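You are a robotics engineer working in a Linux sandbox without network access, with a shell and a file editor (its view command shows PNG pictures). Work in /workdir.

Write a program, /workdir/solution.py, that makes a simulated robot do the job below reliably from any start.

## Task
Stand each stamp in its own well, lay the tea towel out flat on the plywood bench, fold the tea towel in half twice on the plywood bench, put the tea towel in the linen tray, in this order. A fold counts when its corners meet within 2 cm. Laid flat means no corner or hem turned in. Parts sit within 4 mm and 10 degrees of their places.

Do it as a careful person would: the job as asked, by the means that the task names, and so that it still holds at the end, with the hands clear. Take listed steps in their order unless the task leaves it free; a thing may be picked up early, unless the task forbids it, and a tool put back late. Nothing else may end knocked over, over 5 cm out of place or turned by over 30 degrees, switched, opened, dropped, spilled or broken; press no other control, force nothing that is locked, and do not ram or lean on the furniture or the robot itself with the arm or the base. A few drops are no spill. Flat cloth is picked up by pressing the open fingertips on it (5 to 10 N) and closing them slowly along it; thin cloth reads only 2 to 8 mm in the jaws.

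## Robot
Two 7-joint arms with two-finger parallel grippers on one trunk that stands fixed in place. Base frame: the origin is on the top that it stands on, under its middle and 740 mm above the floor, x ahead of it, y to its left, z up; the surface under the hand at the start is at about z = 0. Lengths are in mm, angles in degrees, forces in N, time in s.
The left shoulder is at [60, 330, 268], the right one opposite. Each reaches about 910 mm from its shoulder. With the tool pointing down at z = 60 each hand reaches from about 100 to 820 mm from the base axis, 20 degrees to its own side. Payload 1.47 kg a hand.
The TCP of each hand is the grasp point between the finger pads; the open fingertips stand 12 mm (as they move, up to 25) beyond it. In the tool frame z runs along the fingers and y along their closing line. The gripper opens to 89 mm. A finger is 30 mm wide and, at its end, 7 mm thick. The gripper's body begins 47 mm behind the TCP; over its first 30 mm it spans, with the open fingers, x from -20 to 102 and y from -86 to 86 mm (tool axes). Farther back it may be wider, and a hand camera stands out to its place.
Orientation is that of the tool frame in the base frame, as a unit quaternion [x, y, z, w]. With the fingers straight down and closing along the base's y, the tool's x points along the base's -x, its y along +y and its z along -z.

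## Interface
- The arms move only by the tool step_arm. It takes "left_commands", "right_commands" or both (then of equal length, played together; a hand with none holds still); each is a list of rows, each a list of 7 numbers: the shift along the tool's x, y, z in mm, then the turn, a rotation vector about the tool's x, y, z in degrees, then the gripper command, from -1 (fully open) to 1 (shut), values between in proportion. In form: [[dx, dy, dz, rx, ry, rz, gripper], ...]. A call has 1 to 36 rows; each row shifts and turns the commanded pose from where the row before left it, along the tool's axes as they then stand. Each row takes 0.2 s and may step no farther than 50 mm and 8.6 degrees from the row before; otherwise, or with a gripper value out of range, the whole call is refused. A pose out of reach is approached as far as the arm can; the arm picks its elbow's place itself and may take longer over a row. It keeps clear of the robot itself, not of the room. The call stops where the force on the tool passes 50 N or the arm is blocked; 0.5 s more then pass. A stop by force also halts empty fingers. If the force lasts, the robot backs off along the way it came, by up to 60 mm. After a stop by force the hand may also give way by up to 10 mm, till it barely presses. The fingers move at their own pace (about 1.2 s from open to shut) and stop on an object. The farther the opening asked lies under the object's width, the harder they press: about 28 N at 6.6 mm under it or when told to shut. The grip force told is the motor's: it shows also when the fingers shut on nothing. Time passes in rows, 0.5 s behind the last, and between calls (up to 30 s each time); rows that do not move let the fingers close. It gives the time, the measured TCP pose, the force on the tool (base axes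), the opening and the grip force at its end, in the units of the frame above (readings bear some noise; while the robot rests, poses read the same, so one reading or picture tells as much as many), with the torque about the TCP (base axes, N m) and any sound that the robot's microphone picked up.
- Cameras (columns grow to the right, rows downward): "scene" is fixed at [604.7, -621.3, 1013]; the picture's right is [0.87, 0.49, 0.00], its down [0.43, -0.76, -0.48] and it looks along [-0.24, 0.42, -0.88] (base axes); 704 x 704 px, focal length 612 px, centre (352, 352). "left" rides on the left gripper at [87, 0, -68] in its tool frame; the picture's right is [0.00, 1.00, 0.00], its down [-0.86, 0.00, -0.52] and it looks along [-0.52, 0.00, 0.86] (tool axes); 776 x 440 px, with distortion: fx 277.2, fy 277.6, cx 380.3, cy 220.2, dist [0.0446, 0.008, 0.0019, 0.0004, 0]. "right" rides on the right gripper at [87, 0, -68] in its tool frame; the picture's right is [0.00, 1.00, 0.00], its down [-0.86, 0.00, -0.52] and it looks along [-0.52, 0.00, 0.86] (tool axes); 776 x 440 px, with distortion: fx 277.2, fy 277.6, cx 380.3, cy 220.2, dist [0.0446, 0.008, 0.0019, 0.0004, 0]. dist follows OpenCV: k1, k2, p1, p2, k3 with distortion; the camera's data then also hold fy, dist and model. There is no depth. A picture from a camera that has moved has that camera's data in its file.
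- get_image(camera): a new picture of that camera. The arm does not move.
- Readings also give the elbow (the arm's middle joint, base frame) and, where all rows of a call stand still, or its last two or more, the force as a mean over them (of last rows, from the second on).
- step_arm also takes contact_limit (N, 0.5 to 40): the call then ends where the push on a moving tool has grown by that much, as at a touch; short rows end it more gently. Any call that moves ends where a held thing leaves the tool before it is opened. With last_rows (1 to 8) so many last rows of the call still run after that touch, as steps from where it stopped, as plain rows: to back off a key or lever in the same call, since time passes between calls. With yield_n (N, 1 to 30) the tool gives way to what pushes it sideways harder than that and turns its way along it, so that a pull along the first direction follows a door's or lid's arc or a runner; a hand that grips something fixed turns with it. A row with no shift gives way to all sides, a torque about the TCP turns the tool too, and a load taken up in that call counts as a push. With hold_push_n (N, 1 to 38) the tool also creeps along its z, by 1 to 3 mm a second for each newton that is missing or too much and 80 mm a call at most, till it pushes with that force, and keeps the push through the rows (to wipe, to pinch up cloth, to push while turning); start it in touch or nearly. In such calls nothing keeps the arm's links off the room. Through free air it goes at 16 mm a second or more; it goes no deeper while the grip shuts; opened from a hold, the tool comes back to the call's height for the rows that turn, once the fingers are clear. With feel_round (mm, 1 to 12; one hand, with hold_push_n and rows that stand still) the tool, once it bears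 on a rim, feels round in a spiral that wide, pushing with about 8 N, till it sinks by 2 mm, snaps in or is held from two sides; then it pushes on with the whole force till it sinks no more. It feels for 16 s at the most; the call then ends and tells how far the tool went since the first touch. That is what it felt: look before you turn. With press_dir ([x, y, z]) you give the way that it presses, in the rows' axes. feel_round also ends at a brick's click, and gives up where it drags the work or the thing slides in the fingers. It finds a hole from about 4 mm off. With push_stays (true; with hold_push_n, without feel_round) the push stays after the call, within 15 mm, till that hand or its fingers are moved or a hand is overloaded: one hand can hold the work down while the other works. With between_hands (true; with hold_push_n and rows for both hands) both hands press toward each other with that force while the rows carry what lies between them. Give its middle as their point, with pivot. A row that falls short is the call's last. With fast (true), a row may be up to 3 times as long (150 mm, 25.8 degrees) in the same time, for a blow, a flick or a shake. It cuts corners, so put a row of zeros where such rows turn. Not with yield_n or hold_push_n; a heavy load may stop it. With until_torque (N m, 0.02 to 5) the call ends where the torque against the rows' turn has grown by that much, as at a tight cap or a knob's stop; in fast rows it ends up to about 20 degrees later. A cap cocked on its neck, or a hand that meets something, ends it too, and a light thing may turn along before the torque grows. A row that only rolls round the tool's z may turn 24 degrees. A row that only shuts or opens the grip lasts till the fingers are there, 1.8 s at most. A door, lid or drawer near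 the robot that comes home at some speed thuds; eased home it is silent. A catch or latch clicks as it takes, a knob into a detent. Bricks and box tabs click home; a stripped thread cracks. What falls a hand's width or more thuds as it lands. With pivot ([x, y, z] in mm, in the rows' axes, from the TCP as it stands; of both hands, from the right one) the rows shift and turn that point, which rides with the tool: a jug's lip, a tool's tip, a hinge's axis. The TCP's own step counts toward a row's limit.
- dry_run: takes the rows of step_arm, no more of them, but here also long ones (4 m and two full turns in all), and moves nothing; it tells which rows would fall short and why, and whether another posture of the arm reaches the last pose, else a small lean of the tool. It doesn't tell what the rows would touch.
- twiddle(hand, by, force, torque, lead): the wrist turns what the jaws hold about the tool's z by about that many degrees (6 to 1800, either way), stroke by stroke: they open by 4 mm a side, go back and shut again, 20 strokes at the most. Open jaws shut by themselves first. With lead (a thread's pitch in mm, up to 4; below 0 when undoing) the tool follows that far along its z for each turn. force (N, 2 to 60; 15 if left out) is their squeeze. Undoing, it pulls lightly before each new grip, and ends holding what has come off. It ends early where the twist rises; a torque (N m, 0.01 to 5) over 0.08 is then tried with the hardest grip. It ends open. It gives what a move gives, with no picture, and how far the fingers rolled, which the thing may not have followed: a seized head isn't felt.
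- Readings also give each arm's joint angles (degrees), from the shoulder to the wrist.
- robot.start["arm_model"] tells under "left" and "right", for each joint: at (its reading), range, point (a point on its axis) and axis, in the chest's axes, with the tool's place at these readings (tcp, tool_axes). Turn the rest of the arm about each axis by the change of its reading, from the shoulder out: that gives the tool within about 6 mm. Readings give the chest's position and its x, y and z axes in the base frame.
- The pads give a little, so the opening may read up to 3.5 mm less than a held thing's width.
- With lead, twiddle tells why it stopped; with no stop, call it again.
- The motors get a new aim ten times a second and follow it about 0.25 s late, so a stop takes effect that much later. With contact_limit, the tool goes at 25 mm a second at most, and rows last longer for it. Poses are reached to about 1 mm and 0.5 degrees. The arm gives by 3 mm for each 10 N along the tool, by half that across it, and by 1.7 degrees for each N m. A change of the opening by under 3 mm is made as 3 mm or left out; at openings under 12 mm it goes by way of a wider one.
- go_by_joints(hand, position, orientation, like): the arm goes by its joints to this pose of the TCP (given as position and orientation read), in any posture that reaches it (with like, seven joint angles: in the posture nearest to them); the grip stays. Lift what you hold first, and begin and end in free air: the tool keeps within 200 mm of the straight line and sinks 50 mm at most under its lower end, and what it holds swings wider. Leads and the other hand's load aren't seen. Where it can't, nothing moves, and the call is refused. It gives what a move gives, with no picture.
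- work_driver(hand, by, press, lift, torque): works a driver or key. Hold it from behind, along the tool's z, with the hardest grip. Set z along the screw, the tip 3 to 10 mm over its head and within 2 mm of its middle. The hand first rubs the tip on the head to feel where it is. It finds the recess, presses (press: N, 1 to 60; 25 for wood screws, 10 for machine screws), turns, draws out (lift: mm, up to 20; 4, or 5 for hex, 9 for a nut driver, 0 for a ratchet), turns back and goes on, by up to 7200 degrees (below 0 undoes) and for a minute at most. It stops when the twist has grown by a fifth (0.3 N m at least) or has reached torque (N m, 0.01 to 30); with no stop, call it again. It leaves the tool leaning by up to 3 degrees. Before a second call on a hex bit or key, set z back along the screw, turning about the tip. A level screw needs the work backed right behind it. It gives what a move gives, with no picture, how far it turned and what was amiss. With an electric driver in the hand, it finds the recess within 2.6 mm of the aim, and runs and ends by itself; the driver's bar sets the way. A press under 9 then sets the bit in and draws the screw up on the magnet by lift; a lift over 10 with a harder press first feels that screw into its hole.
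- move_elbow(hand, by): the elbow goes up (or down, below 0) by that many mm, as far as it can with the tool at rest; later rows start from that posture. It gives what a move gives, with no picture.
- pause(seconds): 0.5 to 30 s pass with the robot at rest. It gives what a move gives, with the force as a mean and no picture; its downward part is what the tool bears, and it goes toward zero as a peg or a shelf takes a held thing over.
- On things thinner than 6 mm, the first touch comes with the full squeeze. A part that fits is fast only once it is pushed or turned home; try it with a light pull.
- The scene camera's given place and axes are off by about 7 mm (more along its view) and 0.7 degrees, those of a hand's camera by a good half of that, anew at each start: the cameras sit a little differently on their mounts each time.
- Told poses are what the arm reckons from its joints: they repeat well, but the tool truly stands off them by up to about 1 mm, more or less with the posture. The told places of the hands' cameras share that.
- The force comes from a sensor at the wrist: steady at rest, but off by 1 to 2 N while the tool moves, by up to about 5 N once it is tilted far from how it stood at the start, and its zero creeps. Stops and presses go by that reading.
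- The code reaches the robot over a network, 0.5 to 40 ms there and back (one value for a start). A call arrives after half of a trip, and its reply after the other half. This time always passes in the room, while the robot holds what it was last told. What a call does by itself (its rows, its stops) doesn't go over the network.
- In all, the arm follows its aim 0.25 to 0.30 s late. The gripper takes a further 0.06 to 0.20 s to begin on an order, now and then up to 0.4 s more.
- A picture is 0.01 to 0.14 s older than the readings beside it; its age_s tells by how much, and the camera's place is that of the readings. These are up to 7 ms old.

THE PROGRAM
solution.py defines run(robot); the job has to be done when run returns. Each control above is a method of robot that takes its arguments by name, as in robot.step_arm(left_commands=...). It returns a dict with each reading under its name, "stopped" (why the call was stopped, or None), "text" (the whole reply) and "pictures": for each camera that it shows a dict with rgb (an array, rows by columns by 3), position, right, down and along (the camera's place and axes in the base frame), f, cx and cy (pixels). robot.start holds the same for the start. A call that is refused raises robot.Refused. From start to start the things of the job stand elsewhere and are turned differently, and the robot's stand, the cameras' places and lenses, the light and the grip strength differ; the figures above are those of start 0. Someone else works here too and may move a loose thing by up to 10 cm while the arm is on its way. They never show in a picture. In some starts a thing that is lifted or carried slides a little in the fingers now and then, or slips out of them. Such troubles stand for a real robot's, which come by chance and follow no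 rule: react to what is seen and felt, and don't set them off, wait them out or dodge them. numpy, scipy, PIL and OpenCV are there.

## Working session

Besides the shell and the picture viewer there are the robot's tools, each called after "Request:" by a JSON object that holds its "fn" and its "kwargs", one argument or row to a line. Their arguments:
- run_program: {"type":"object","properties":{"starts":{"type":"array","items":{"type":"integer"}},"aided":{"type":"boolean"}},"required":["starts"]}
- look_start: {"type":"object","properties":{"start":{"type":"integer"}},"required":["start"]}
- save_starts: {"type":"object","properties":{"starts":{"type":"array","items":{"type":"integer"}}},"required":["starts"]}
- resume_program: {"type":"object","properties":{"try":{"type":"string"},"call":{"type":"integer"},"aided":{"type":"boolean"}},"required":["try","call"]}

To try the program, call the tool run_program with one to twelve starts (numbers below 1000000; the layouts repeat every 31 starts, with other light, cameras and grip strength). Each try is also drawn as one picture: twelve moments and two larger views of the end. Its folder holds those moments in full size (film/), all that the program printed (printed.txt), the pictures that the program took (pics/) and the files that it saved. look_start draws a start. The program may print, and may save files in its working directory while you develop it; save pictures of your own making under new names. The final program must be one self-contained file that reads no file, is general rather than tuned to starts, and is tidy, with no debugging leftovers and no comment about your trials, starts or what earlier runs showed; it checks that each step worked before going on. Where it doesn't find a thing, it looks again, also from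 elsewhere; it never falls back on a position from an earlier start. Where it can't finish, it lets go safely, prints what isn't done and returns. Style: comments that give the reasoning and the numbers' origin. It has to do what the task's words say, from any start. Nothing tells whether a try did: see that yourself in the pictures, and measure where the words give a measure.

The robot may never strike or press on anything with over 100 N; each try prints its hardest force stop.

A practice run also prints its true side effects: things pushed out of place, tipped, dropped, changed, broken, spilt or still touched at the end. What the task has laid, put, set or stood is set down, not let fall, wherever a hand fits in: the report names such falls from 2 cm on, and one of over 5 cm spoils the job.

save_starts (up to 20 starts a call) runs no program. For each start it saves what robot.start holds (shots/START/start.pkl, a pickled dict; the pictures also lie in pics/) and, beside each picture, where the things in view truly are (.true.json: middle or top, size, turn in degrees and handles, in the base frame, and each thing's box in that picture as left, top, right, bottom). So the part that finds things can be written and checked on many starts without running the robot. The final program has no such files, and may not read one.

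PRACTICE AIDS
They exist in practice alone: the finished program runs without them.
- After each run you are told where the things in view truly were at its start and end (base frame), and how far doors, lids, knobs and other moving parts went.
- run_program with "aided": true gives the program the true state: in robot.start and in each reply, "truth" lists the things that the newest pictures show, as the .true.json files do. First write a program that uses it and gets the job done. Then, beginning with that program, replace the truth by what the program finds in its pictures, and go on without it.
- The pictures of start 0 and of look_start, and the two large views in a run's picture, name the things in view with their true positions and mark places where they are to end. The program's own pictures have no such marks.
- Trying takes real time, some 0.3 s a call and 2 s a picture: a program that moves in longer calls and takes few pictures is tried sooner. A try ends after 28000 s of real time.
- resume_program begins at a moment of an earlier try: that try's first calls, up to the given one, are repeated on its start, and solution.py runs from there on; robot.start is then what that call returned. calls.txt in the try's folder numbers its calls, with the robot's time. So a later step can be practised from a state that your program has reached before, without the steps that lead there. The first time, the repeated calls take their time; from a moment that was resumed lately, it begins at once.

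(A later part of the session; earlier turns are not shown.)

```bash
cd /workdir; wc -l src/*.py; cat bx.sh; cat build.sh; cat src/80_job.py
```

```text
     3 src/00_head.py
    52 src/05_debug.py
   101 src/10_geom.py
   166 src/20_view.py
   140 src/30_holder.py
   240 src/40_stamp.py
   213 src/50_arms.py
   389 src/60_stamps.py
   345 src/70_towel.py
   247 src/75_cloth.py
   443 src/80_job.py
    31 src/90_main.py
  2370 total
#!/bin/sh
# bx.sh 'VAR dict'
cd /workdir; (cat src/*.py x2/ident.py; echo "VAR=$1") > solution.py; python3 -m py_compile solution.py
#!/bin/sh
# build.sh [final]
cd /workdir
if [ "$1" = final ]; then cat src/*.py | python3 -c "
import sys
out=[];dedent=None
for l in sys.stdin.read().split('\n'):
    if l.endswith('#DBG'): continue
    out.append(l)
print('\n'.join(out).rstrip())" > solution.py
else cat src/*.py > solution.py; fi
python3 -m py_compile solution.py && wc -l solution.py


# ---------------------------------------------------------------- spreading and folding the towel

BOARD_ROOM, TRAY_ROOM = 195.0, 205.0  # what the turning towel and the leaning hands need beside the lane's middle
LEANING_REACH = 845.0                 # from the shoulder to the fingertips of a hand that leans in by 40 degrees
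NEAREST_CROSSING = 222.0              # the least x of the left fingertips in front of the right shoulder
# How far corners stick out to be taken, by layers. Past 30 mm the lower of several curls down, out of the jaws' way.
OVERHANG = {1: 30.0, 2: 23.0, 4: 25.0}
BITE = {1: 20.0, 2: 23.0, 4: 28.0}    # how far the fingers reach in from the side; layers may differ by 10 mm
TWIST = 1.13                          # cloth twists round the fingertips, so they turn that much more than it is to
SQUARE = 6.0                          # the slant, in mm over the towel's length, that a fold takes up unnoticed
# The hands' height, lean and roll on the way down in a fold: at the top, ..., for the check, ..., at the end.
# They roll with the cloth, from hanging to lying.
FIRST_FOLD = [(204, 55, 80), (165, 55, 80), (105, 52, 88), (60, 45, 35), (24, 45, 8), (15, 45, 0)]
SECOND_FOLD = [(145, 55, 90), (110, 52, 100), (58, 47, 112), (24, 45, 148), (17, 45, 155)]


class Undone(Trouble):
    """The towel doesn't lie folded as it should, and has to be spread anew."""


class Hopeless(Trouble):
    """All that could be tried has been tried."""


class TowelJob:
    """Both hands spread the towel, fold it twice and lay it in the tray. Each step takes the end that faces
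    the bench's front edge, in a lane between the stamp board and the tray."""

    def __init__(self, cloth, boxes):
        self.arms, self.cloth, self.boxes = cloth.arms, cloth, boxes
        corners = np.vstack([middle + turned(rectangle(*size), yaw) for middle, yaw, size in boxes])
        self.board_side, self.board_end = corners[:, 1].min(), corners[:, 0].max()
        self.tray, self.tray_shift, self.front, self.lane = None, np.zeros(2), None, -50.0
        self.pattern, self.tugs, self.pulls, self.short_diagonal = None, 0, 0, None

    def at(self, back, span):
        """Two places astride the lane, that far back from the front edge."""
        return pair_at([(self.front or self.board_end) - back, self.lane], 90, span)

    # ---- looking

    def look_down(self, hand, point, yaw, height=480.0):
        """A picture from above a point; at 480 mm it takes in the whole towel."""
        self.cloth.park([one for one in SIDE if one != hand or self.arms.tip(hand)[2] < 250 or self.arms.wound(hand)])
        aim = pose([0, 0, height - 90], yaw, WIDE, 16)
        aim[:2] = point - 20 * heading(yaw) - (tool_axes(aim) @ CAMERA)[:2]
        self.arms.go({hand: [aim]})
        return self.arms.look(hand)

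    def look(self, ahead=390.0, layers=1):
        """The towel, sought in the lane and then to either side of it."""
        seen, y = None, self.lane
        for step in (-150, 300, -150, 0):
            view = self.look_down(LEFT, np.array([ahead, np.clip(y, -230, 130)]), -270, 480 if layers == 1 else 430)
            tw("S" if layers == 1 else "F%d" % (layers // 2), mount=self.arms.mount[LEFT], top=0)  #DBG
            try:
                seen = Sighting(view, self.boxes, layers)
            except Trouble:
                y += step
                continue
            self.front = self.front or seen.front_edge(self.board_end + 10)
            if seen.trace(self.front, self.boxes + [self.tray]).whole or abs(seen.box[0][1] - y) < 15:
                break
            y = seen.box[0][1]
        if seen is None:
            raise Undone("the tea towel wasn't found")
        return seen

    # ---- the tray

    def find_tray(self):
        place = np.array([400.0, -400.0]) if self.tray is None else self.tray[0]
        for shift in ([0, 0], [0, -120], [60, 100]):
            box, score = spot_tray(self.look_down(RIGHT, place + shift, -90), place + shift, 160)
            t = TRUTH.get("linen tray"); note("EXP tray", box[:2], round(score, 2), t and box[0] - (t.get("top") or t["centre"])[:2]); remember(tag="tray")  #DBG
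            if score > 0.55:
                self.tray = box
                return
        raise Trouble("the linen tray wasn't found")

    def shift_tray(self, by):
        """Take the tray by its right wall, and slide it by that much."""
        middle, yaw, size = self.tray
        wall = middle + turned([0, 3 - size[1] / 2], yaw)
        hold = nearest(yaw, easy_yaw(RIGHT, wall), 180)
        grip, end = (tip_pose(RIGHT, at_height(place, TRAY_FLOOR + 7), hold, 32, level=True) for place in (wall, wall + by))
        self.cloth.hover({RIGHT: grip})
        if self.arms.move({RIGHT: [grip]}, 5.0, contact_limit=4):
            raise Trouble("the fingers missed the tray's wall")
        self.arms.grip({RIGHT: 0.0})
        note("EXP wall", self.arms.width(RIGHT), by)  #DBG
        if self.arms.width(RIGHT) > 1:
            start = self.arms.tip(RIGHT)[:2]
            self.arms.move({RIGHT: [changed(end, opening=0.0)]}, 5.0, contact_limit=12)
            self.tray_shift += self.arms.tip(RIGHT)[:2] - start
        self.arms.grip({RIGHT: 32.0})
        self.arms.move({RIGHT: [changed(self.arms.pose(RIGHT), up=32)]}, 10.0)
        self.find_tray()

    def clear_lane(self):
        """Choose the lane. Where it is too narrow, the tray stands aside till it is needed."""
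        self.find_tray()
        for _ in range(3):
            middle, yaw, size = self.tray
            least = (middle + turned(rectangle(*size), yaw))[:, 1].max() + TRAY_ROOM
            self.lane = min(max(least, -50), self.board_side - BOARD_ROOM)
            if least < self.lane + 8:
                return
            self.shift_tray([0, self.lane - least - 3])
        raise Trouble("there is no room to spread the tea towel")

    def place_tray(self, shift, slack):
        """Bring the tray to that far from its own place."""
        for _ in range(3):
            if np.linalg.norm(shift - self.tray_shift) > slack:
                self.shift_tray(shift - self.tray_shift)

    # ---- taking an end

    def take_end(self, seen, corners, layers):
        """Slide an end out over the front edge, and take it by its corners. Returns the motion of the towel."""
        width, outward = np.linalg.norm(corners[0] - corners[1]), turned(unit(corners[0] - corners[1]), -90)
        motion = sheet_through(corners, self.at(-OVERHANG[layers], width), 1)
        if layers == 1:  # a single layer can only be pulled, by both corners
            points = dict(zip(SIDE, pair_at(corners.mean(0) - 50 * outward, bearing(outward) + 90, width - 90)))
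            turn, yaw, opening = motion.yaw, -180 - motion.yaw, 50.0
        else:
            points = {RIGHT: corners.mean(0) - 0.33 * seen.box[2][0] * outward}
            turn, yaw, opening = TWIST * motion.yaw, -90 - motion.yaw, 80.0
        middle = np.mean(list(points.values()), 0)
        marks = seen.shapes[(seen.shapes[:, 3] > 0.6) & ((corners[0] - seen.shapes[:, :2]) @ outward < 310)]
        self.cloth.slide(points, yaw, opening, layers, [[*motion.point(middle) - middle, turn, 0]], marks)
        self.cloth.reach_out(motion.point(corners))
        marks = marks[motion.point(marks[:, :2])[:, 0] < self.front - 20]
        fit = Fit(motion, marks, whole_shapes(self.arms.look(LEFT), layers))
        tw("out", mount=self.arms.mount[LEFT], marks=marks, motion=(motion.middle, motion.yaw))  #DBG
        if fit.count < 3:
            raise Trouble("the tea towel didn't slide to the edge")
        ends = fit.points(corners)
        note("EXP out", fit.count, len(marks), I(ends - motion.point(corners)), "true", I(near_true(self, ends) - ends))  #DBG
        if np.abs(ends - motion.point(corners))[:, 0].max() > (12 if layers == 1 else 7):
            raise Trouble("the tea towel didn't slide to the edge")
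        self.cloth.take_corners(self.front, ends[:, 1], BITE[layers])
        return fit.sheet

    def hang(self):
        """Lift the held hem till the towel hangs free in front of the bench. Returns the stations that draw it
        back on over the edge, which strips out a lower hem that would curl under, and the hands' span."""
        span, top, self.short_diagonal = self.cloth.span() - 4, TOWEL[0] + 6, None
        self.cloth.carry([(self.cloth.tips(), 20, 55)] + [(self.at(back, span), *rest) for back, *rest in (
            (0, 90, 55, 40, -5), (30, 220, 60, 80, -10), (20, 340, 60, 80, -20), (0, top, 60, 80, -30),
            (-28, top, 60, 80, -35))], 30.0)
        snap(self.arms, "hang", "scene"); c = own4(); d = lambda i, j: np.linalg.norm(c[i] - c[j]); say("EXP hang slant %.1f" % ((d(0, 2) - d(1, 3)) * 0.87))  #DBG
        return [(self.at(back, span), *rest) for back, *rest in (
            (-28, top, 60, 80, -35), (-28, top - 89, 60, 80, -30), (70, top - 124, 60, 80, -10), (180, 255, 55, 80, 5))], span

    # ---- spreading

    def turn_by_corners(self):
        """Lay the towel on its other face. It is let go on the slope, still taut, so the hem falls outward."""
        stations, span = self.hang()
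        back = min(X["over"], self.front - 185)
        self.cloth.carry(stations + [(self.at(back - 100, span), 165, 50, 100, 22), (self.at(back, span), 80, 48, 130, 32)], 20.0)
        snap(self.arms, "low", "scene")  #DBG
        self.arms.step({hand: [changed(self.arms.pose(hand), opening=30)] * 4 for hand in SIDE})
        self.cloth.by_corners = False
        self.arms.go({hand: [changed(self.arms.pose(hand), back=45), changed(self.arms.pose(hand), back=45, up=70) + [25, 0, 0, 0, 0, 0, 0],
                             changed(corner_pose(hand, place, 200, 30, 40), opening=50)]
                      for hand, place in zip(SIDE, self.at(200, span + 60))}, 20.0)

    def turn_by_ridges(self, length):
        """Lift two ridges till `length` mm of towel hang free, and draw it back on over the front edge."""
        tips, bar, span = self.cloth.tips(), self.cloth.bar, self.cloth.span()
        start, turn, top = tips.mean(0), nearest(90 - bar, 0), length + 10
        way = self.at(40, 0)[0] - start
        self.cloth.lead([(pair_at(start + way * gone, bar + turn * turning, span), z) for gone, turning, z in (
            (0, 0, 40), (0.1, 0.3, top * 0.35), (0.3, 0.65, top * 0.7), (0.6, 0.9, top * 0.92), (1, 1, top))], 30.0)
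        self.cloth.lead([(self.at(40, 268), top)], 5.0, contact_limit=3)  # draws out the pleats between the hands
        span, end = self.cloth.span() - 6, min(length + 22, self.front - 170)
        self.cloth.lead([(self.at(back, span), z) for back, z in (
            (-30, top), (-30, top - 5), (-30, top - 75), (80, top - 130), (end - 130, 70), (end - 40, 16), (end, 6))])
        self.cloth.drop_ridges()

    def open_column(self, seen):
        """The two ends of a column near a short hem that lies open to view, and its number; or None.
        The second column is the better one: it leaves cloth on both sides of the fingers."""
        shown, options = seen.shares.reshape(7, 5) > 0.5, []
        for column, beside in ((0, 1), (6, 5), (1, 2), (5, 4)):
            ends = seen.places[[5 * column, 5 * column + 4]]
            if (shown[[column, beside]][:, [0, 4]].all() and np.linalg.norm(ends[0] - ends[1]) > 175
                    and ends[:, 1].max() < self.board_side - 15 and ends[:, 0].max() < self.front - 20):
                score = shown[[column, beside]].sum() + ends[:, 0].mean() / 100 + 4 * (column in (1, 5))
                options.append((score, ends + np.outer([8, -8], unit(ends[0] - ends[1])), column))
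        return max(options, key=lambda option: option[0])[1:] if options else None

    def tug(self, seen, fit):
        """Draw a corner toward where it belongs, seen from the smoothest part; that opens the pleats."""
        middle, options = seen.places[seen.known].mean(0), []
        for corner in rectangle(*TOWEL):
            cell = np.where(seen.shares > 0.4, np.linalg.norm(SPOTS - corner, axis=1), np.inf).argmin()
            place = seen.places[cell]
            pull = fit.sheet.point(SPOTS[cell]) - place if fit else 120 * unit(place - middle)
            hidden = (seen.shares[CELLS[:, 1] == CELLS[cell, 1]] < 0.5).sum()
            options.append((min(np.linalg.norm(pull), 140) + 20 * hidden - np.linalg.norm(SPOTS[cell] - corner), place, pull))
        _, place, pull = sorted(options, key=lambda option: -option[0])[self.tugs // 2 % 4]
        if middle[0] > self.front - 130:  # a towel that doesn't open follows the tugs, and must not go over the edge
            place = min(seen.places[seen.known], key=lambda point: point[0])
            pull = np.array([-140, self.lane - middle[1]])
        self.tugs += 1
        end = np.clip(place + unit(pull) * np.clip(np.linalg.norm(pull), 70, 140),
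                      [150, self.lane - 170], [self.front - 40, self.board_side - 25])
        hand = LEFT if place[1] > -150 else RIGHT
        yaw = nearest(bearing(pull) + 90, easy_yaw(hand, place), 180)
        self.cloth.take_ridges({hand: place}, {hand: yaw})
        self.arms.go({hand: [tip_pose(hand, at_height(place + (end - place) * gone, z), yaw, 0)
                             for gone, z in ((0, 30), (0.3, 80), (0.8, 70), (1, 14))]}, 20.0)
        self.cloth.drop_ridges()

    def draw_back(self, seen, fit):
        """Pull a smooth towel that sticks out over the front edge back onto the bench, by its near part."""
        places = fit.places[(fit.places[:, 0] > 225) & (fit.places[:, 0] < max(fit.places[:, 0].min() + 85, 300))]
        if len(places) < 2 or np.ptp(places[:, 1]) < 200:
            return False
        by = np.clip(fit.points(rectangle(*TOWEL))[:, 0].max() - self.front + 22, 18, 80)
        note("EXP draw back", round(by))  #DBG
        self.cloth.slide({LEFT: places[places[:, 1].argmax()], RIGHT: places[places[:, 1].argmin()]},
                         -180, 50.0, 1, [[-by, 0, 0, 0]], seen.shapes)
        return True

    def square_up(self, seen, far, near):
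        """Woven cloth keeps a slant that it was once pulled into, and then no fold brings its corners together.
        Drawing out the shorter diagonal takes the slant away. Returns whether that was needed."""
        diagonals = np.array([(far[0], near[1]), (near[0], far[1])])
        lengths = np.linalg.norm(diagonals[:, 0] - diagonals[:, 1], axis=1)
        short = self.short_diagonal = lengths.argmin() if self.short_diagonal is None else self.short_diagonal
        # Some 8 mm of the old slant come back while the towel hangs, so it is drawn that much past square.
        slant = (lengths[1 - short] - lengths[short]) * np.linalg.norm(TOWEL) / (2 * TOWEL[1]) + X["past"]
        c = own4(); d = lambda i, j: np.linalg.norm(c[i] - c[j]); say("EXP slant %.1f true %.1f" % (slant - X["past"], (d(0, 2) - d(1, 3)) * 0.87), I([d(0, 1), d(2, 3), d(0, 3), d(1, 2)]), self.arms.now["time"])  #DBG
        if abs(slant) < SQUARE or self.pulls > 2:
            return False
        ends = diagonals[short if slant > 0 else 1 - short]
        way = unit(ends[0] - ends[1])
        # The pads stand 48 mm inside the corners, or as far as the hand needs to keep clear of the robot.
        points = {hand: end - SIDE[hand] * way * max(48, (165 - end[0]) / abs(way[0])) for hand, end in zip(SIDE, ends)}
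        # The wrists give by 7 mm; then each mm takes 2 mm of slant away, of which a few come back.
        self.cloth.slide(points, None, 30.0, 1, [[0, 0, 0, 9 + 0.55 * min(abs(slant), 34)]], seen.shapes)
        self.pulls += 1
        return True

    def spread(self):
        """Work on the towel till it lies flat and square. Returns the sighting that shows it so, and its far corners."""
        self.clear_lane()
        for _ in range(16):
            seen = self.look()
            fit = search(PRINT, seen.shapes)
            t = TRUTH.get("tea towel"); say("flat?", round(seen.flatness(), 1), fit and fit.count, seen.overhangs, t and t["lies_open"], I(arcs(self)[:, 0]), self.arms.now["time"])  #DBG
            if seen.overhangs and fit and fit.count > 14 and self.draw_back(seen, fit):
                continue
            column = max((0, 6), key=lambda c: np.mean([*seen.places[seen.known & (abs(CELLS[:, 0] - c) < 2), 0], 0]))
            far = seen.hem(column)
            if far is not None and np.subtract(*far)[1] > 200 and np.linalg.norm(np.subtract(*far)) > TOWEL[1] - 25:
                if seen.flatness() > FLAT:
                    self.take_end(seen, far, 1)
                    self.turn_by_corners()
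                elif not self.square_up(seen, far, seen.hem(6 - column)):
                    self.pattern = Pattern(seen, far, seen.hem(6 - column))
                    order(self, far, seen.hem(6 - column))  #DBG
                    return seen, far
            elif self.open_column(seen):
                ends, column = self.open_column(seen)
                self.cloth.take_ridges(*share_out(ends, self.at(380, 0)[0]))
                self.turn_by_ridges(TOWEL[0] / 2 + abs(SPOTS[5 * column, 0]) + 4)
            elif self.tugs < 10:
                self.tug(seen, fit)
            else:
                break
        raise Hopeless("the tea towel couldn't be laid flat")

    # ---- folding

    def lay_over(self, guess, lying, held, stations, layers):
        """Lay the held end on the lying one: ahead in the first fold, back in the second. Each end is given as
        its two corners and the marks next to it; `guess` is about where the lying one is.

        The hands come down a roof's slope, so that the part in the air hangs straight and pulls at nothing.
        Where the corners land is settled early, when the fold forms; the hands can change little at the end.
        So the print is checked half-way down, and if the fold isn't right, they go up and form it anew."""
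        span, (lead, aim, last, tries) = self.cloth.span(), X["F%d" % layers]
        for again in range(tries)[::-1]:
            fit = Fit(guess, lying[1], whole_shapes(self.arms.look(LEFT), layers))
            tw("apex", mount=self.arms.mount[LEFT])  #DBG
            if fit.count < 3:
                raise Undone("the tea towel shifted while it was folded")
            guess, corners = fit.sheet, fit.points(lying[0])
            across = unit(corners[0] - corners[1])
            onward, ends = turned(across, -90 if layers == 1 else 90), pair_at(corners.mean(0), bearing(across), span)
            note("EXP apex", fit.count, I(corners - [self.front, 0]), "true", I(near_true(self, corners, 1) - corners))  #DBG
            way = [(ends - onward * (z - lead + more), z, *angles) for (z, *angles), more in zip(stations, (28, 0, 0))]
            self.cloth.carry(way, 14.0)
            shapes = whole_shapes(self.arms.look(LEFT), layers + 2)
            tw("check", mount=self.arms.mount[LEFT])  #DBG
            own, places = pairs_of(sheet_through(held[0], corners, 1), held[1], shapes, 40)
            over = np.mean((places - sheet_through(held[0], corners, 1).point(own)) @ onward) if len(own) > 1 else aim
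            o2 = overshoot(sheet_through(held[0], corners, 1), held, shapes, onward); say("EXP lay", round(lead), "over", round(over), o2 is not None and I(o2), overshoot.more, self.arms.now["time"])  #DBG
            if abs(over - aim) < 6 or not again:
                break
            self.cloth.carry(way[::-1], 14.0)
            lead += np.clip(aim - over, -15, 15)
        # The lifted hem springs on as it lies down.
        self.cloth.carry(way[2:] + [(ends - onward * max(z - lead, last), z, *angles) for z, *angles in stations[3:]], 12.0)
        snap(self.arms, "laid", "scene"); note("EXP laid", gaps()); picture(self.arms, LEFT); tw("laid", mount=self.arms.mount[LEFT])  #DBG
        self.cloth.drop_corners(20 + 2 * layers)
        snap(self.arms, "folded", "scene"); report(self, "F%d" % layers, onward, across)  #DBG

    def fold_once(self):
        """The towel is hung up by its far hem and drawn back on till half of it lies; then that hem goes ahead."""
        seen, far = self.spread()
        self.take_end(seen, far, 1)
        stations, span = self.hang()
        self.cloth.carry(stations + [(self.at(340, span), 170, 50, 80, 25)], 20.0)
        self.cloth.carry([(self.at(340, span), 170, 50, 80, 25), (self.at(275, span), 196, 55, 80, 8),
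                          (self.at(236, span), *FIRST_FOLD[0])], 15.0)
        pattern = self.pattern
        self.lay_over(sheet_through(pattern.near, self.at(20, TOWEL[1]), -1), (pattern.near, pattern.part((-3, -2), (-2, 2))),
                      (pattern.far, pattern.part((1, 1), (-2, 2))), FIRST_FOLD, 1)

    def upper_marks(self, layers):
        """The marks that lie on top after one fold, or after two."""
        return self.pattern.part((1, 3), (-2, 2)) if layers == 2 else self.pattern.part((-3, -1), (-2, -1))

    def set_square(self, layers):
        """Turn the folded towel, clear of the front edge, till the end to be taken faces that edge.
        Returns a sighting of it there, and the fit of its upper layer."""
        middle, yaw, back = (TOWEL * [0.25, 0], 90, 205) if layers == 2 else (TOWEL / -4, 180, 150)
        place, marks = self.at(back, 0)[0], self.upper_marks(layers)
        for _ in range(4):
            seen = self.look(place[0], layers)
            fit = search(marks, seen.shapes, (1,))
            if fit is None or fit.count < 0.6 * len(marks):
                raise Undone("the tea towel doesn't lie folded")
            point, turn = fit.sheet.point(middle), nearest(yaw - fit.sheet.yaw, 0)
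            if abs(turn) < 15 and not seen.overhangs and np.abs(point - place).max() < 30:
                return seen, fit
            # The two fingertips stand along the longer side, or the cloth wrinkles round them.
            self.cloth.slide({RIGHT: point}, nearest(-90 - turn, easy_yaw(RIGHT, place) - turn / 2, 180), 80.0, layers,
                             [[*place - point, 0, 0]] + [[0, 0, TWIST * turn / 2, 0]] * 2, seen.shapes)
        raise Trouble("the tea towel couldn't be turned")

    def fold_again(self):
        """After a quarter turn the first fold lies to the right, and the far end goes back onto the near one."""
        seen, fit = self.set_square(2)
        pattern = self.pattern
        pattern.measure_fold(seen, fit)
        lying, held = pattern.folded_end(0), pattern.folded_end(1)
        say("EXP F1seen", I(seen.box[2]), "fold", I(pattern.fold), "true-est", I(pair_error(fit.points([lying[0], held[0]]))))  #DBG
        # The towel is narrower now, and the left elbow will swing out toward the wall.
        self.lane = np.clip(self.board_side - 235, self.lane - 40, self.lane)
        motion = self.take_end(seen, fit.points(held), 2)
        span = self.cloth.span() - 3
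        self.cloth.carry([(self.cloth.tips(), 20, 55), (self.at(-10, span), 60, 55, 30), (self.at(25, span), 105, 55, 65),
                          (self.at(88, span), *SECOND_FOLD[0])], 15.0)
        guess = Sheet(motion.point(fit.sheet.middle), fit.sheet.yaw + motion.yaw, 1)
        self.lay_over(guess, (lying, pattern.part((1, 3), (1, 2))),
                      (pattern.folded_end(1, lower=True), pattern.part((-3, -1), (-1, -1))), X.get("second", SECOND_FOLD), 2)

    # ---- into the tray

    def put_in_tray(self):
        """The packet hangs from its open end, so its layers can't slip apart. Its lower end is set
        into the near end of the tray, and the rest is laid along it."""
        seen, fit = self.set_square(4)
        corner = self.pattern.folded_end(1, lower=True)[0]
        corners = fit.points([corner, corner * [1, 0]])
        say("EXP F2seen", I(seen.box[2]), gaps(), "true-est", I(own4()[:, :2] - corners[0]), fit.count)  #DBG
        length = TOWEL[0] / 2 - 9
        top, end = length + TRAY_RIM + 18, length - 115
        self.find_tray()
        # The left hand has to reach the tray's far end, and to keep clear of the right arm at its near end.
        near, far = (self.tray[0] - self.tray_shift + turned([ahead, 56], self.tray[1]) for ahead in (-118, end))
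        ahead = max(NEAREST_CROSSING - near[0], 0)
        x, y = far + [ahead, 0] - SHOULDER[LEFT]
        self.place_tray([ahead, max(-y - np.sqrt(LEANING_REACH ** 2 - x ** 2), 0)], 8)
        self.take_end(seen, corners, 4)
        tips, span = self.cloth.tips(), self.cloth.span() - 2

        def over(ahead, z, lean, roll, tilt=None):
            middle, yaw, _ = self.tray
            tilt = 25 * ramp(middle[0] + ahead, 330, 200) if tilt is None else tilt  # room for the elbows
            return pair_at(middle + turned([ahead, 8], yaw), yaw + 90, span), z, lean, roll, tilt, yaw

        above = over(-118, top, 50, 60)
        self.cloth.carry([(tips, 20, 55), (tips - [25, 0], 70, 55, 24), (tips - [85, 0], 150, 55, 48),
                          (tips - [130, 0], top, 55, 60), above], 22.0)
        box, score = spot_tray(self.arms.look(LEFT), self.tray[0], 130)  # it may have been moved meanwhile
        tw("overtray", mount=self.arms.mount[LEFT], tray=self.tray); note("EXP overtray", box[0] - self.tray[0], round(score, 2))  #DBG
        if score > 0.45 and np.linalg.norm(box[0] - self.tray[0]) > 12:
            self.tray = box
            self.cloth.carry([above, over(-118, top, 50, 60)], 15.0)
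        stretch = -20 * ramp(np.linalg.norm(over(end, 0, 0, 0)[0][0] - SHOULDER[LEFT]), 740, LEANING_REACH)
        self.cloth.carry([over(-112, length + 12, 50, 60), over(-85, length - 12, 50, 60), over(end - 130, length * 0.66, 50, 60),
                          over(end - 60, 70, 45, 30, stretch * 0.7), over(end - 12, 32, 40, 0, stretch)], 14.0)
        self.cloth.carry([over(end, 15, 40, 0, stretch)], 5.0, contact_limit=4)
        snap(self.arms, "laid", "scene"); note("EXP laid", gaps())  #DBG
        self.cloth.drop_corners(26)

    def check_tray(self):
        """The packet's print has to lie smooth, and so that the packet is within the tray's walls."""
        view = self.look_down(RIGHT, self.tray[0], -90, 400)
        tw("T", top=0, tray=self.tray); report(self, "T", heading(self.tray[1]), heading(self.tray[1] + 90))  #DBG
        self.tray = spot_tray(view, self.tray[0], 130)[0]
        fit = search(self.upper_marks(4), whole_shapes(view, 4 + TRAY_FLOOR / LAYER), (1,))
        say("EXP in tray", fit and fit.count, fit and box_distance(fit.sheet.point(rectangle(*TOWEL / 2) - TOWEL / 4), self.tray))  #DBG
        if fit is None or box_distance(fit.sheet.point(rectangle(*TOWEL / 2) - TOWEL / 4), self.tray).max() > 0:
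            raise Hopeless("the tea towel doesn't lie well in the tray")

    def run(self):
        """Returns what isn't done, or None. The tray goes back to its place either way."""
        steps, done, fault = [self.fold_once, self.fold_again, self.put_in_tray, self.check_tray], 0, None
        for _ in range(7):
            try:
                while done < len(steps):
                    steps[done]()
                    done += 1
                fault = None
                break
            except Trouble as trouble:
                say("TROUBLE", done, str(trouble)[:120], self.arms.now["time"]); snap(self.arms, "trouble", "scene")  #DBG
                fault = str(trouble)
                done *= not isinstance(trouble, Undone)
                self.cloth.give_up_hold(self.at(290, 0)[0])
                if isinstance(trouble, Hopeless):
                    break
        for _ in range(3):
            try:
                if np.linalg.norm(self.tray_shift) > 25:
                    self.find_tray()
                    self.place_tray([0, 0], 25)
                return fault
            except Trouble:
                self.cloth.give_up_hold(None)
        return fault or "the tray isn't back in its place"
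```

```bash
cd /workdir; cat src/70_towel.py
```

```text
# ---------------------------------------------------------------- seeing the towel

# The towel's own axes: u along its long hems, v along its short ones, from its middle. Both faces
# bear 7 by 5 shapes, and their colour steps on by one in a row and by three in a column.
TOWEL = np.array([438.0, 308.0])
CELLS = np.array([(column, row) for column in range(7) for row in range(5)])
SPOTS = (CELLS - [3, 2]) * 57.0
INKS = (CELLS @ [1, 3]) % 8
PRINT = np.column_stack([SPOTS, INKS])  # rows of a place and a colour, like these, are called marks
LAYER = 1.8                             # the cloth's thickness
INK_HUES = [(352, 15), (200, 240), (72, 149), (35, 72), (15, 35), (240, 298), (298, 352), (149, 200)]
INK_AREAS = np.array([450.0, 410, 290, 495, 435, 430, 320, 410])
FOLD_LOOP = 3.0                         # what the bend of a fold takes from each layer's length
FLAT = 15.0  # what a margin may fall short by: hems wave by 7 mm, and one that is turned in takes 20 or more
BENCH_MAP = Grid([30, -520], [760, 420], 1.5)


def disc(diameter):
    """A round kernel of that many mm on the bench's map."""
    return cv2.getStructuringElement(cv2.MORPH_ELLIPSE, (int(diameter / BENCH_MAP.step) | 1,) * 2)


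def find_shapes(image):
    """The print's shapes on the bench's map: rows of x, y, colour and the share of the shape that shows."""
    hue, saturation, value = cv2.split(cv2.cvtColor(image / 255, cv2.COLOR_RGB2HSV))
    saturation *= value > 0.2
    hue -= 3 * ramp(value, 0.96, 1.0) * (hue > 25) * (hue < 72)  # glare turns orange toward yellow
    ground = cv2.morphologyEx(saturation, cv2.MORPH_OPEN, disc(34))
    ink = saturation - ground
    # Half of a shape's strength marks its true border, however blurred the picture is.
    inked = (ink > 0.5 * cv2.dilate(ink, np.ones((7, 7)))) & (ink > 0.1) & (ground < 0.33)
    found = []
    for k, (low, high) in enumerate(INK_HUES):
        mask = cv2.morphologyEx(np.uint8(inked & ((hue - low) % 360 < (high - low) % 360)),
                                cv2.MORPH_OPEN, np.ones((3, 3)))
        count, labels, boxes, middles = cv2.connectedComponentsWithStats(mask)
        for i in range(1, count):
            column, row, width, height, area = boxes[i]
            share = area * BENCH_MAP.step ** 2 / INK_AREAS[k]
            patch = np.s_[row:row + height, column:column + width]
            strength = saturation[patch][labels[patch] == i].max()
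            if 0.2 < share < 1.9 and max(width, height) < 36 and strength > (0.48 if k in (YELLOW, ORANGE) else 0.22):
                found.append((*BENCH_MAP.low + BENCH_MAP.step * middles[i, ::-1], k, share))
    return np.array(found).reshape(-1, 4)


def whole_shapes(view, layers):
    """The shapes that show fully, on top of that many layers of cloth."""
    shapes = find_shapes(BENCH_MAP.draw(view, view.rgb, layers * LAYER))
    return shapes[np.abs(shapes[:, 3] - 1.1) < 0.45]


def label_shapes(shapes):
    """Which shape lies in each cell of the print (-1: none), however the towel is crumpled.
    Cloth doesn't stretch, which rules readings out, and where it lies smooth, neighbours keep
    their spacing, which speaks for one. A beam search takes the shapes one by one."""
    shape, cell = np.nonzero(shapes[:, 2, None] == INKS)
    places, shares = shapes[shape, :2], np.minimum(shapes[shape, 3] + 0.2, 1)
    apart = np.linalg.norm(places[:, None] - places, axis=-1)
    along = np.linalg.norm(SPOTS[cell][:, None] - SPOTS[cell], axis=-1)
    smooth = np.exp(-((apart - along) / 9) ** 2)
    gain = np.outer(shares, shares) * ((along < 60) * (0.3 + 0.7 * smooth) + (along // 20 == 3) * 0.5 * smooth)
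    gain -= np.maximum(apart - 1.06 * along - 10, 0) / 8
    gain[along == 0] = -99
    gaps = np.linalg.norm(shapes[:, None, :2] - shapes[:, :2], axis=-1)
    order = [int(((gaps < 90) @ np.minimum(shapes[:, 3], 1)).argmax())]
    while len(order) < len(shapes):
        gap = gaps[order].min(0) / np.minimum(shapes[:, 3], 0.8)
        gap[order] = np.inf
        order.append(int(gap.argmin()))
    scores, chosen = np.zeros(1), np.zeros((1, len(shape)))
    for i in order:
        options = np.flatnonzero(shape == i)
        scores = np.column_stack([scores[:, None] + chosen @ gain[:, options] - 0.15, scores])
        beam, option = np.unravel_index(np.argsort(-scores, axis=None)[:1500], scores.shape)
        scores, chosen = scores[beam, option], chosen[beam]
        taken = option < len(options)
        chosen[taken, options[option[taken]]] = 1
    labels = np.full(len(CELLS), -1)
    labels[cell[chosen[0] > 0]] = shape[chosen[0] > 0]
    return labels


class Sheet:
    """Where a smooth part of the towel lies; `face` is -1 where its other side is up."""

    def __init__(self, middle, yaw, face):
        self.middle, self.yaw, self.face = np.array(middle, float), yaw, face

    def point(self, own):
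        return self.middle + turned(np.multiply(own, [1, self.face]), self.yaw)

    def own(self, points):
        return turned(points - self.middle, -self.yaw) * [1, self.face]


def sheet_through(own, places, face, weights=None):
    """The sheet that best brings points in the towel's own axes to these places."""
    weights = np.ones(len(own)) if weights is None else weights
    a, b = np.multiply(own, [1, face]) @ [1, 1j], np.asarray(places) @ [1, 1j]
    a0, b0 = np.average(a, weights=weights), np.average(b, weights=weights)
    yaw = np.degrees(np.angle((weights * (b - b0) * np.conj(a - a0)).sum()))
    return Sheet([b0.real, b0.imag] - turned([a0.real, a0.imag], yaw), yaw, face)


def pairs_of(sheet, marks, shapes, reach):
    """The marks that have a shape of their colour within reach of where the sheet has them:
    their own places, and those of the shapes."""
    gaps = np.linalg.norm(sheet.point(marks[:, :2])[:, None] - shapes[:, :2], axis=-1)
    gaps[marks[:, 2, None] != shapes[:, 2]] = np.inf
    mark, shape = np.nonzero(gaps <= gaps.min(1, keepdims=True, initial=reach))
    return marks[mark, :2], shapes[shape, :2]


class Fit:
    """Marks on a picture's shapes, from a guess that may be 50 mm off: no colour comes twice within 160 mm."""

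    def __init__(self, guess, marks, shapes):
        self.sheet = Sheet(guess.middle, guess.yaw, guess.face)
        self.own, self.places = pairs_of(guess, marks, shapes, 50)
        if len(self.own):
            self.sheet.middle += np.median(self.places - guess.point(self.own), 0)
        for reach in (20, 14):
            self.own, self.places = pairs_of(self.sheet, marks, shapes, reach)
            if len(self.own) > 1:
                self.sheet = sheet_through(self.own, self.places, guess.face)
        self.count = len(self.own)

    def points(self, own):
        """Cloth gives, so each point goes mainly by the shapes next to it."""
        return np.array([sheet_through(self.own, self.places, self.sheet.face,
                                       np.exp(-np.linalg.norm(self.own - point, axis=1) / 50)).point(point)
                         for point in own])


def search(marks, shapes, faces=(1, -1)):
    """The best fit of the marks anywhere, tried from every two neighbours; None under four shapes."""
    shapes = shapes[shapes[:, 3] > 0.6]
    shape, mark = np.nonzero(shapes[:, 2, None] == marks[:, 2])
    places, own = shapes[shape, :2], marks[mark, :2]
    apart, along = (np.linalg.norm(p[:, None] - p, axis=-1) for p in (places, own))
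    sheets = [sheet_through(own[two], places[two], face) for face in faces
              for two in np.argwhere(np.triu((np.abs(apart - along) < 7) & (along > 45) & (along < 90)))]
    best = max(sheets, key=lambda sheet: sum(len(pairs_of(sheet, marks, shapes, reach)[0]) for reach in (8, 16)),
               default=None)
    fit = best and Fit(best, marks, shapes)
    return fit if fit and fit.count > 3 else None


def overshoot(sheet, end, shapes, onward):
    """By how much the two corners of an end (corners, marks) will lie beyond their places on a sheet,
    going by a row of its shapes; None if that doesn't show."""
    corners, marks = end
    own, places = pairs_of(sheet, marks, shapes, 40)
    overshoot.more = len(own), I(np.median(places - sheet.point(own), 0) @ np.array([onward, turned(onward, 90)]).T) if len(own) else 0  #DBG
    if len(own) < 2:
        return None
    line = corners[0] - corners[1]
    share = (own - corners[1]) @ line / (line @ line)
    rows = np.vstack([np.column_stack([share, 1 - share]), [0.03, -0.03]])  # the last row steadies a short line
    return np.linalg.lstsq(rows, [*(places - sheet.point(own)) @ onward, 0], rcond=None)[0]


class Pattern:
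    """The marks and corners of this very towel, measured as it lies flat: woven cloth is never quite true,
    and its corners lie up to 10 mm off a rectangle's. Here x points to the far hem and y to the left."""

    def __init__(self, seen, far, near):
        sheet = Sheet((far + near).mean(0) / 2, bearing((far - near).sum(0)), 1)
        self.marks = np.column_stack([sheet.own(seen.places), INKS])
        self.far, self.near = sheet.own(far), sheet.own(near)  # the left corner comes first
        self.sides, self.fold = (self.far + self.near) / 2, np.zeros(2)

    def part(self, columns, rows):
        """The marks from one column to another and from one row to another, counted from the middle."""
        steps = np.round(self.marks[:, :2] / (SPOTS[1, 1] - SPOTS[0, 1]))
        low, high = np.transpose([columns, rows])
        return self.marks[((steps >= low) & (steps <= high)).all(1)]

    def measure_fold(self, seen, fit):
        """Where the first fold runs, at the left and at the right. The outline is read between the rows of
        shapes, which would notch it."""
        inward = -heading(fit.sheet.yaw)
        self.fold = np.clip([40 - np.mean([seen.reach(point, inward, 8.0) for point in fit.points([[40, side * 85], [40, side * 141]])])
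                             for side in (1, -1)], -12, 12)

    def folded_end(self, side, lower=False):
        """The left (0) or right (1) end of the once folded towel, on its upper or its lower layer: the point
        midway between its two corners, which may differ, and the end of the fold."""
        half = (self.far - self.near)[side, 0] / 2 - FOLD_LOOP
        fold = self.fold[side] - 2 * FOLD_LOOP * lower
        return np.array([[fold - half if lower else fold + half, (self.near if lower else self.far)[side, 1]],
                         [fold, self.sides[side, 1]]])


class Sighting:
    """What one picture shows of the towel, outside some boxes that hold other things."""

    def __init__(self, view, boxes, layers=1):
        self.image = BENCH_MAP.draw(view, view.rgb, layers * LAYER)
        self.hidden = ~view.shows(at_height(BENCH_MAP.xy, 0.0))
        shapes = find_shapes(self.image)
        self.shapes = shapes[np.min([box_distance(shapes[:, :2], box) for box in boxes], 0) > 5]
        labels = label_shapes(self.shapes) if len(self.shapes) else np.full(len(CELLS), -1)
        self.known = labels >= 0
        if self.known.sum() < 4:
            raise Trouble("the tea towel isn't in sight")
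        self.places = self.shapes[labels, :2]
        self.shares = self.shapes[labels, 3] * self.known
        faint = np.flatnonzero(self.shares < 0.6)
        for cell in faint if len(faint) < 3 else []:  # glare can take a shape that its neighbours vouch for
            sheet = self.patch(*CELLS[cell])
            if sheet:
                self.places[cell], self.shares[cell] = sheet.point(SPOTS[cell]), 1.0
        # The colour cast varies, so tints are measured from the cloth's own in this very picture.
        tint = self.image / (self.image.sum(-1, keepdims=True) + 1)
        tint -= np.median(BENCH_MAP.read(tint, self.places[self.known, None] + ring(8, 24, 24)), (0, 1))
        self.tinge, self.warmth = np.linalg.norm(tint, axis=-1), tint @ [1, 0, -1]

    def trace(self, front, boxes):
        """The towel's outline: the pale patch round the print, short of the bench's front edge."""
        light = self.image.max(-1)
        other = self.hidden | (BENCH_MAP.xy[..., 0] > front - 4) | (light < 0.45 * np.median(light[~self.hidden]))
        for box in boxes:
            other |= box_distance(BENCH_MAP.xy, box) < 2
        cells = (self.places[self.known] - BENCH_MAP.low) / BENCH_MAP.step
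        blank = np.ones(light.shape, np.uint8)
        blank[tuple(np.int32(cells).T)] = 0
        away = cv2.distanceTransform(blank, cv2.DIST_L2, 5) * BENCH_MAP.step  # from the nearest shape
        # Sheen makes the wood pale in places, so each part of the hem is held against the wood next to it.
        bare = np.float32((away > 70) & ~other)
        wood, weight = (cv2.GaussianBlur(np.float32(part), (0, 0), 16) for part in (self.tinge * bare, bare))
        woodiness = self.tinge / np.maximum((wood + 0.002 * np.median(self.tinge[bare > 0])) / (weight + 0.002), 0.012)
        other |= (woodiness > 0.65) | (away > 100)
        sure = cv2.morphologyEx(np.uint8((woodiness < 0.25) & (away < 70) & ~other), cv2.MORPH_OPEN, disc(7))
        # Between the sure parts, the sharpest edge decides.
        pale = np.uint8(cv2.watershed(np.uint8(self.image), np.int32(sure + 2 * other)) == 1)
        border = max(cv2.findContours(pale, cv2.RETR_EXTERNAL, cv2.CHAIN_APPROX_SIMPLE)[0],
                     key=lambda line: sum(cv2.pointPolygonTest(line, cell[::-1].copy(), False) > 0 for cell in cells))
        cloth = cv2.drawContours(np.zeros(pale.shape, np.float32), [border], 0, 1.0, cv2.FILLED)
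        self.cloth = (cloth + cv2.dilate(cloth, np.ones((3, 3)))) / 2  # the watershed's line is half cloth
        points = BENCH_MAP.low + BENCH_MAP.step * border[:, 0, ::-1]
        middle, _, yaw = cv2.minAreaRect(np.float32(points))
        yaw = nearest(yaw, 0, 90)
        self.box = np.array(middle), yaw, np.ptp(turned(points, -yaw), axis=0)
        self.overhangs = points[:, 0].max() > front - 8
        self.whole = not (self.hidden & (cv2.dilate(cloth, disc(12)) > 0)).any()
        return self

    def front_edge(self, beyond):
        """The x at which the wood's warm tint drops most, all along the bench."""
        warmth = self.warmth[:, ~self.hidden[BENCH_MAP.xy[:, 0, 0] > beyond].any(0)]
        drop = np.percentile(cv2.blur(warmth[:-6] - warmth[6:], (1, 5)), 60, axis=1)
        ahead = BENCH_MAP.xy[3:-3, 0, 0]
        return float(ahead[(drop * (ahead > beyond)).argmax()])

    def reach(self, point, direction, half=10.0):
        """How far the cloth goes on from a point, on a strip to both sides of a ray."""
        steps = np.arange(-24.5, 70)
        strip = point + steps[:, None, None] * direction + np.linspace(-half, half, 7)[:, None] * turned(direction, 90)
        return float(np.percentile(BENCH_MAP.read(self.cloth, strip).sum(0), 65)) - 25

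    def corner(self, guess, u, v):
        """The outline's corner near a guess; u and v point outward along its two hems."""
        inner = guess - 20 * (u + v)
        for way in (u, v, u, v):
            inner = inner + way * (self.reach(inner, way) - 20)
        corner = inner + 20 * (u + v)
        for way, other in ((u, v), (v, u)) * 2:  # hems are wavy, so each is followed into the corner
            near, far = (self.reach(corner - 20 * way - off * other, way, 5.0) - 20 for off in (10, 25))
            corner = corner + way * (near + np.clip(near - far, -8, 8) * 10 / 15)
        return corner

    def box_end(self, ahead):
        """The outline's two corners at its far end (1) or its near one (-1), the left one first."""
        middle, yaw, size = self.box
        return np.array([self.corner(middle + turned(size / 2 * [ahead, left], yaw),
                                     ahead * heading(yaw), left * heading(yaw + 90)) for left in (1, -1)])

    def hem(self, column):
        """The two corners beyond a border column, the left one first; None unless both lie flat."""
        if max(self.lack(column, row) for row in (0, 4)) > FLAT:
            return None
        corners = []
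        for row in (0, 4):
            sheet, signs = self.patch(column, row), np.sign(SPOTS[5 * column + row])
            u, v = (sheet.point(signs * axis) - sheet.middle for axis in np.eye(2))
            corners.append(self.corner(sheet.point(signs * TOWEL / 2), u, v))
        return np.array(sorted(corners, key=lambda corner: -corner[1]))

    def patch(self, column, row):
        """The sheet through the shapes round a cell, if they lie smooth; else None."""
        cells = (np.abs(CELLS - [column, row]).max(1) <= 1) & (self.shares > 0.6)
        if cells.sum() < 3 or np.ptp(CELLS[cells], axis=0).min() == 0:
            return None
        own, places = SPOTS[cells], self.places[cells]
        error, sheet = min(((np.linalg.norm(sheet.point(own) - places, axis=1).max(), sheet) for sheet in
                            (sheet_through(own, places, face) for face in (1, -1))), key=lambda pair: pair[0])
        return sheet if error < 9 else None

    def lack(self, column, row):
        """By how much the margin outside a shape at the border falls short of its full width."""
        sheet, cell = self.patch(column, row), 5 * column + row
        if sheet is None or self.shares[cell] < 0.6:
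            return np.inf
        margin = (TOWEL / 2 - np.abs(SPOTS[cell])) * np.sign(SPOTS[cell]) * [column in (0, 6), row in (0, 4)]
        ways = [way for way in (margin, margin * [1, 0], margin * [0, 1]) if way.any()]
        return max(np.linalg.norm(way) - self.reach(self.places[cell], unit(sheet.point(way) - sheet.middle),
                                                    2.0 if way.all() else 10.0) for way in ways)

    def flatness(self):
        """The worst fault of a towel that should lie flat, in mm: of a margin, or of the print's spacing."""
        if self.shares.min() < 0.6:
            return np.inf
        places = self.places.reshape(7, 5, 2)
        steps = np.concatenate([np.linalg.norm(np.diff(places, axis=axis), axis=-1).ravel() for axis in (0, 1)])
        return max(SPOTS[1, 1] - SPOTS[0, 1] - steps.min(),
                   *[self.lack(*cell) for cell in CELLS if cell[0] in (0, 6) or cell[1] in (0, 4)])


TRAY_SIZE, TRAY_RIM, TRAY_FLOOR = (285.0, 215.0), 25.0, 4.0


def spot_tray(view, around, span):
    """The tray's box within `span` mm of a place, and how clearly it shows: white within its rim,
    wood outside."""
    grid = Grid(np.subtract(around, span + 198), np.add(around, span + 199), 3.0)
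    red, _, blue = cv2.split(grid.draw(view, view.rgb, TRAY_RIM))
    warmth, lit = (red - blue) / (red + blue + 1), np.maximum(red, blue) > 75
    pale, wood = np.percentile(warmth[lit], [15, 85])  # whatever the colour cast, wood is the warmer
    white = np.float32((1 - 2 * ramp((warmth - pale) / (wood - pale), 0.35, 0.7)) * lit)
    cells = np.stack(np.mgrid[-66:67, -66:67], -1) * grid.step

    def likeness(yaw):
        outside = box_distance(cells, ([0, 0], yaw, TRAY_SIZE))
        pattern = np.float32(np.clip(-outside / 3, -1, 1) * np.where(np.abs(outside) < 15, 1, 0.1 * (outside < 0)))
        score = cv2.matchTemplate(white, pattern, cv2.TM_CCORR) / np.abs(pattern).sum()
        row, column = np.unravel_index(score.argmax(), score.shape)
        return float(score.max()), tuple(grid.xy[row + 66, column + 66]), yaw

    best = max(likeness(yaw) for yaw in range(-90, 90, 5))
    score, middle, yaw = max(likeness(best[2] + turn) for turn in range(-3, 4))
    return (np.array(middle), yaw, TRAY_SIZE), score
```

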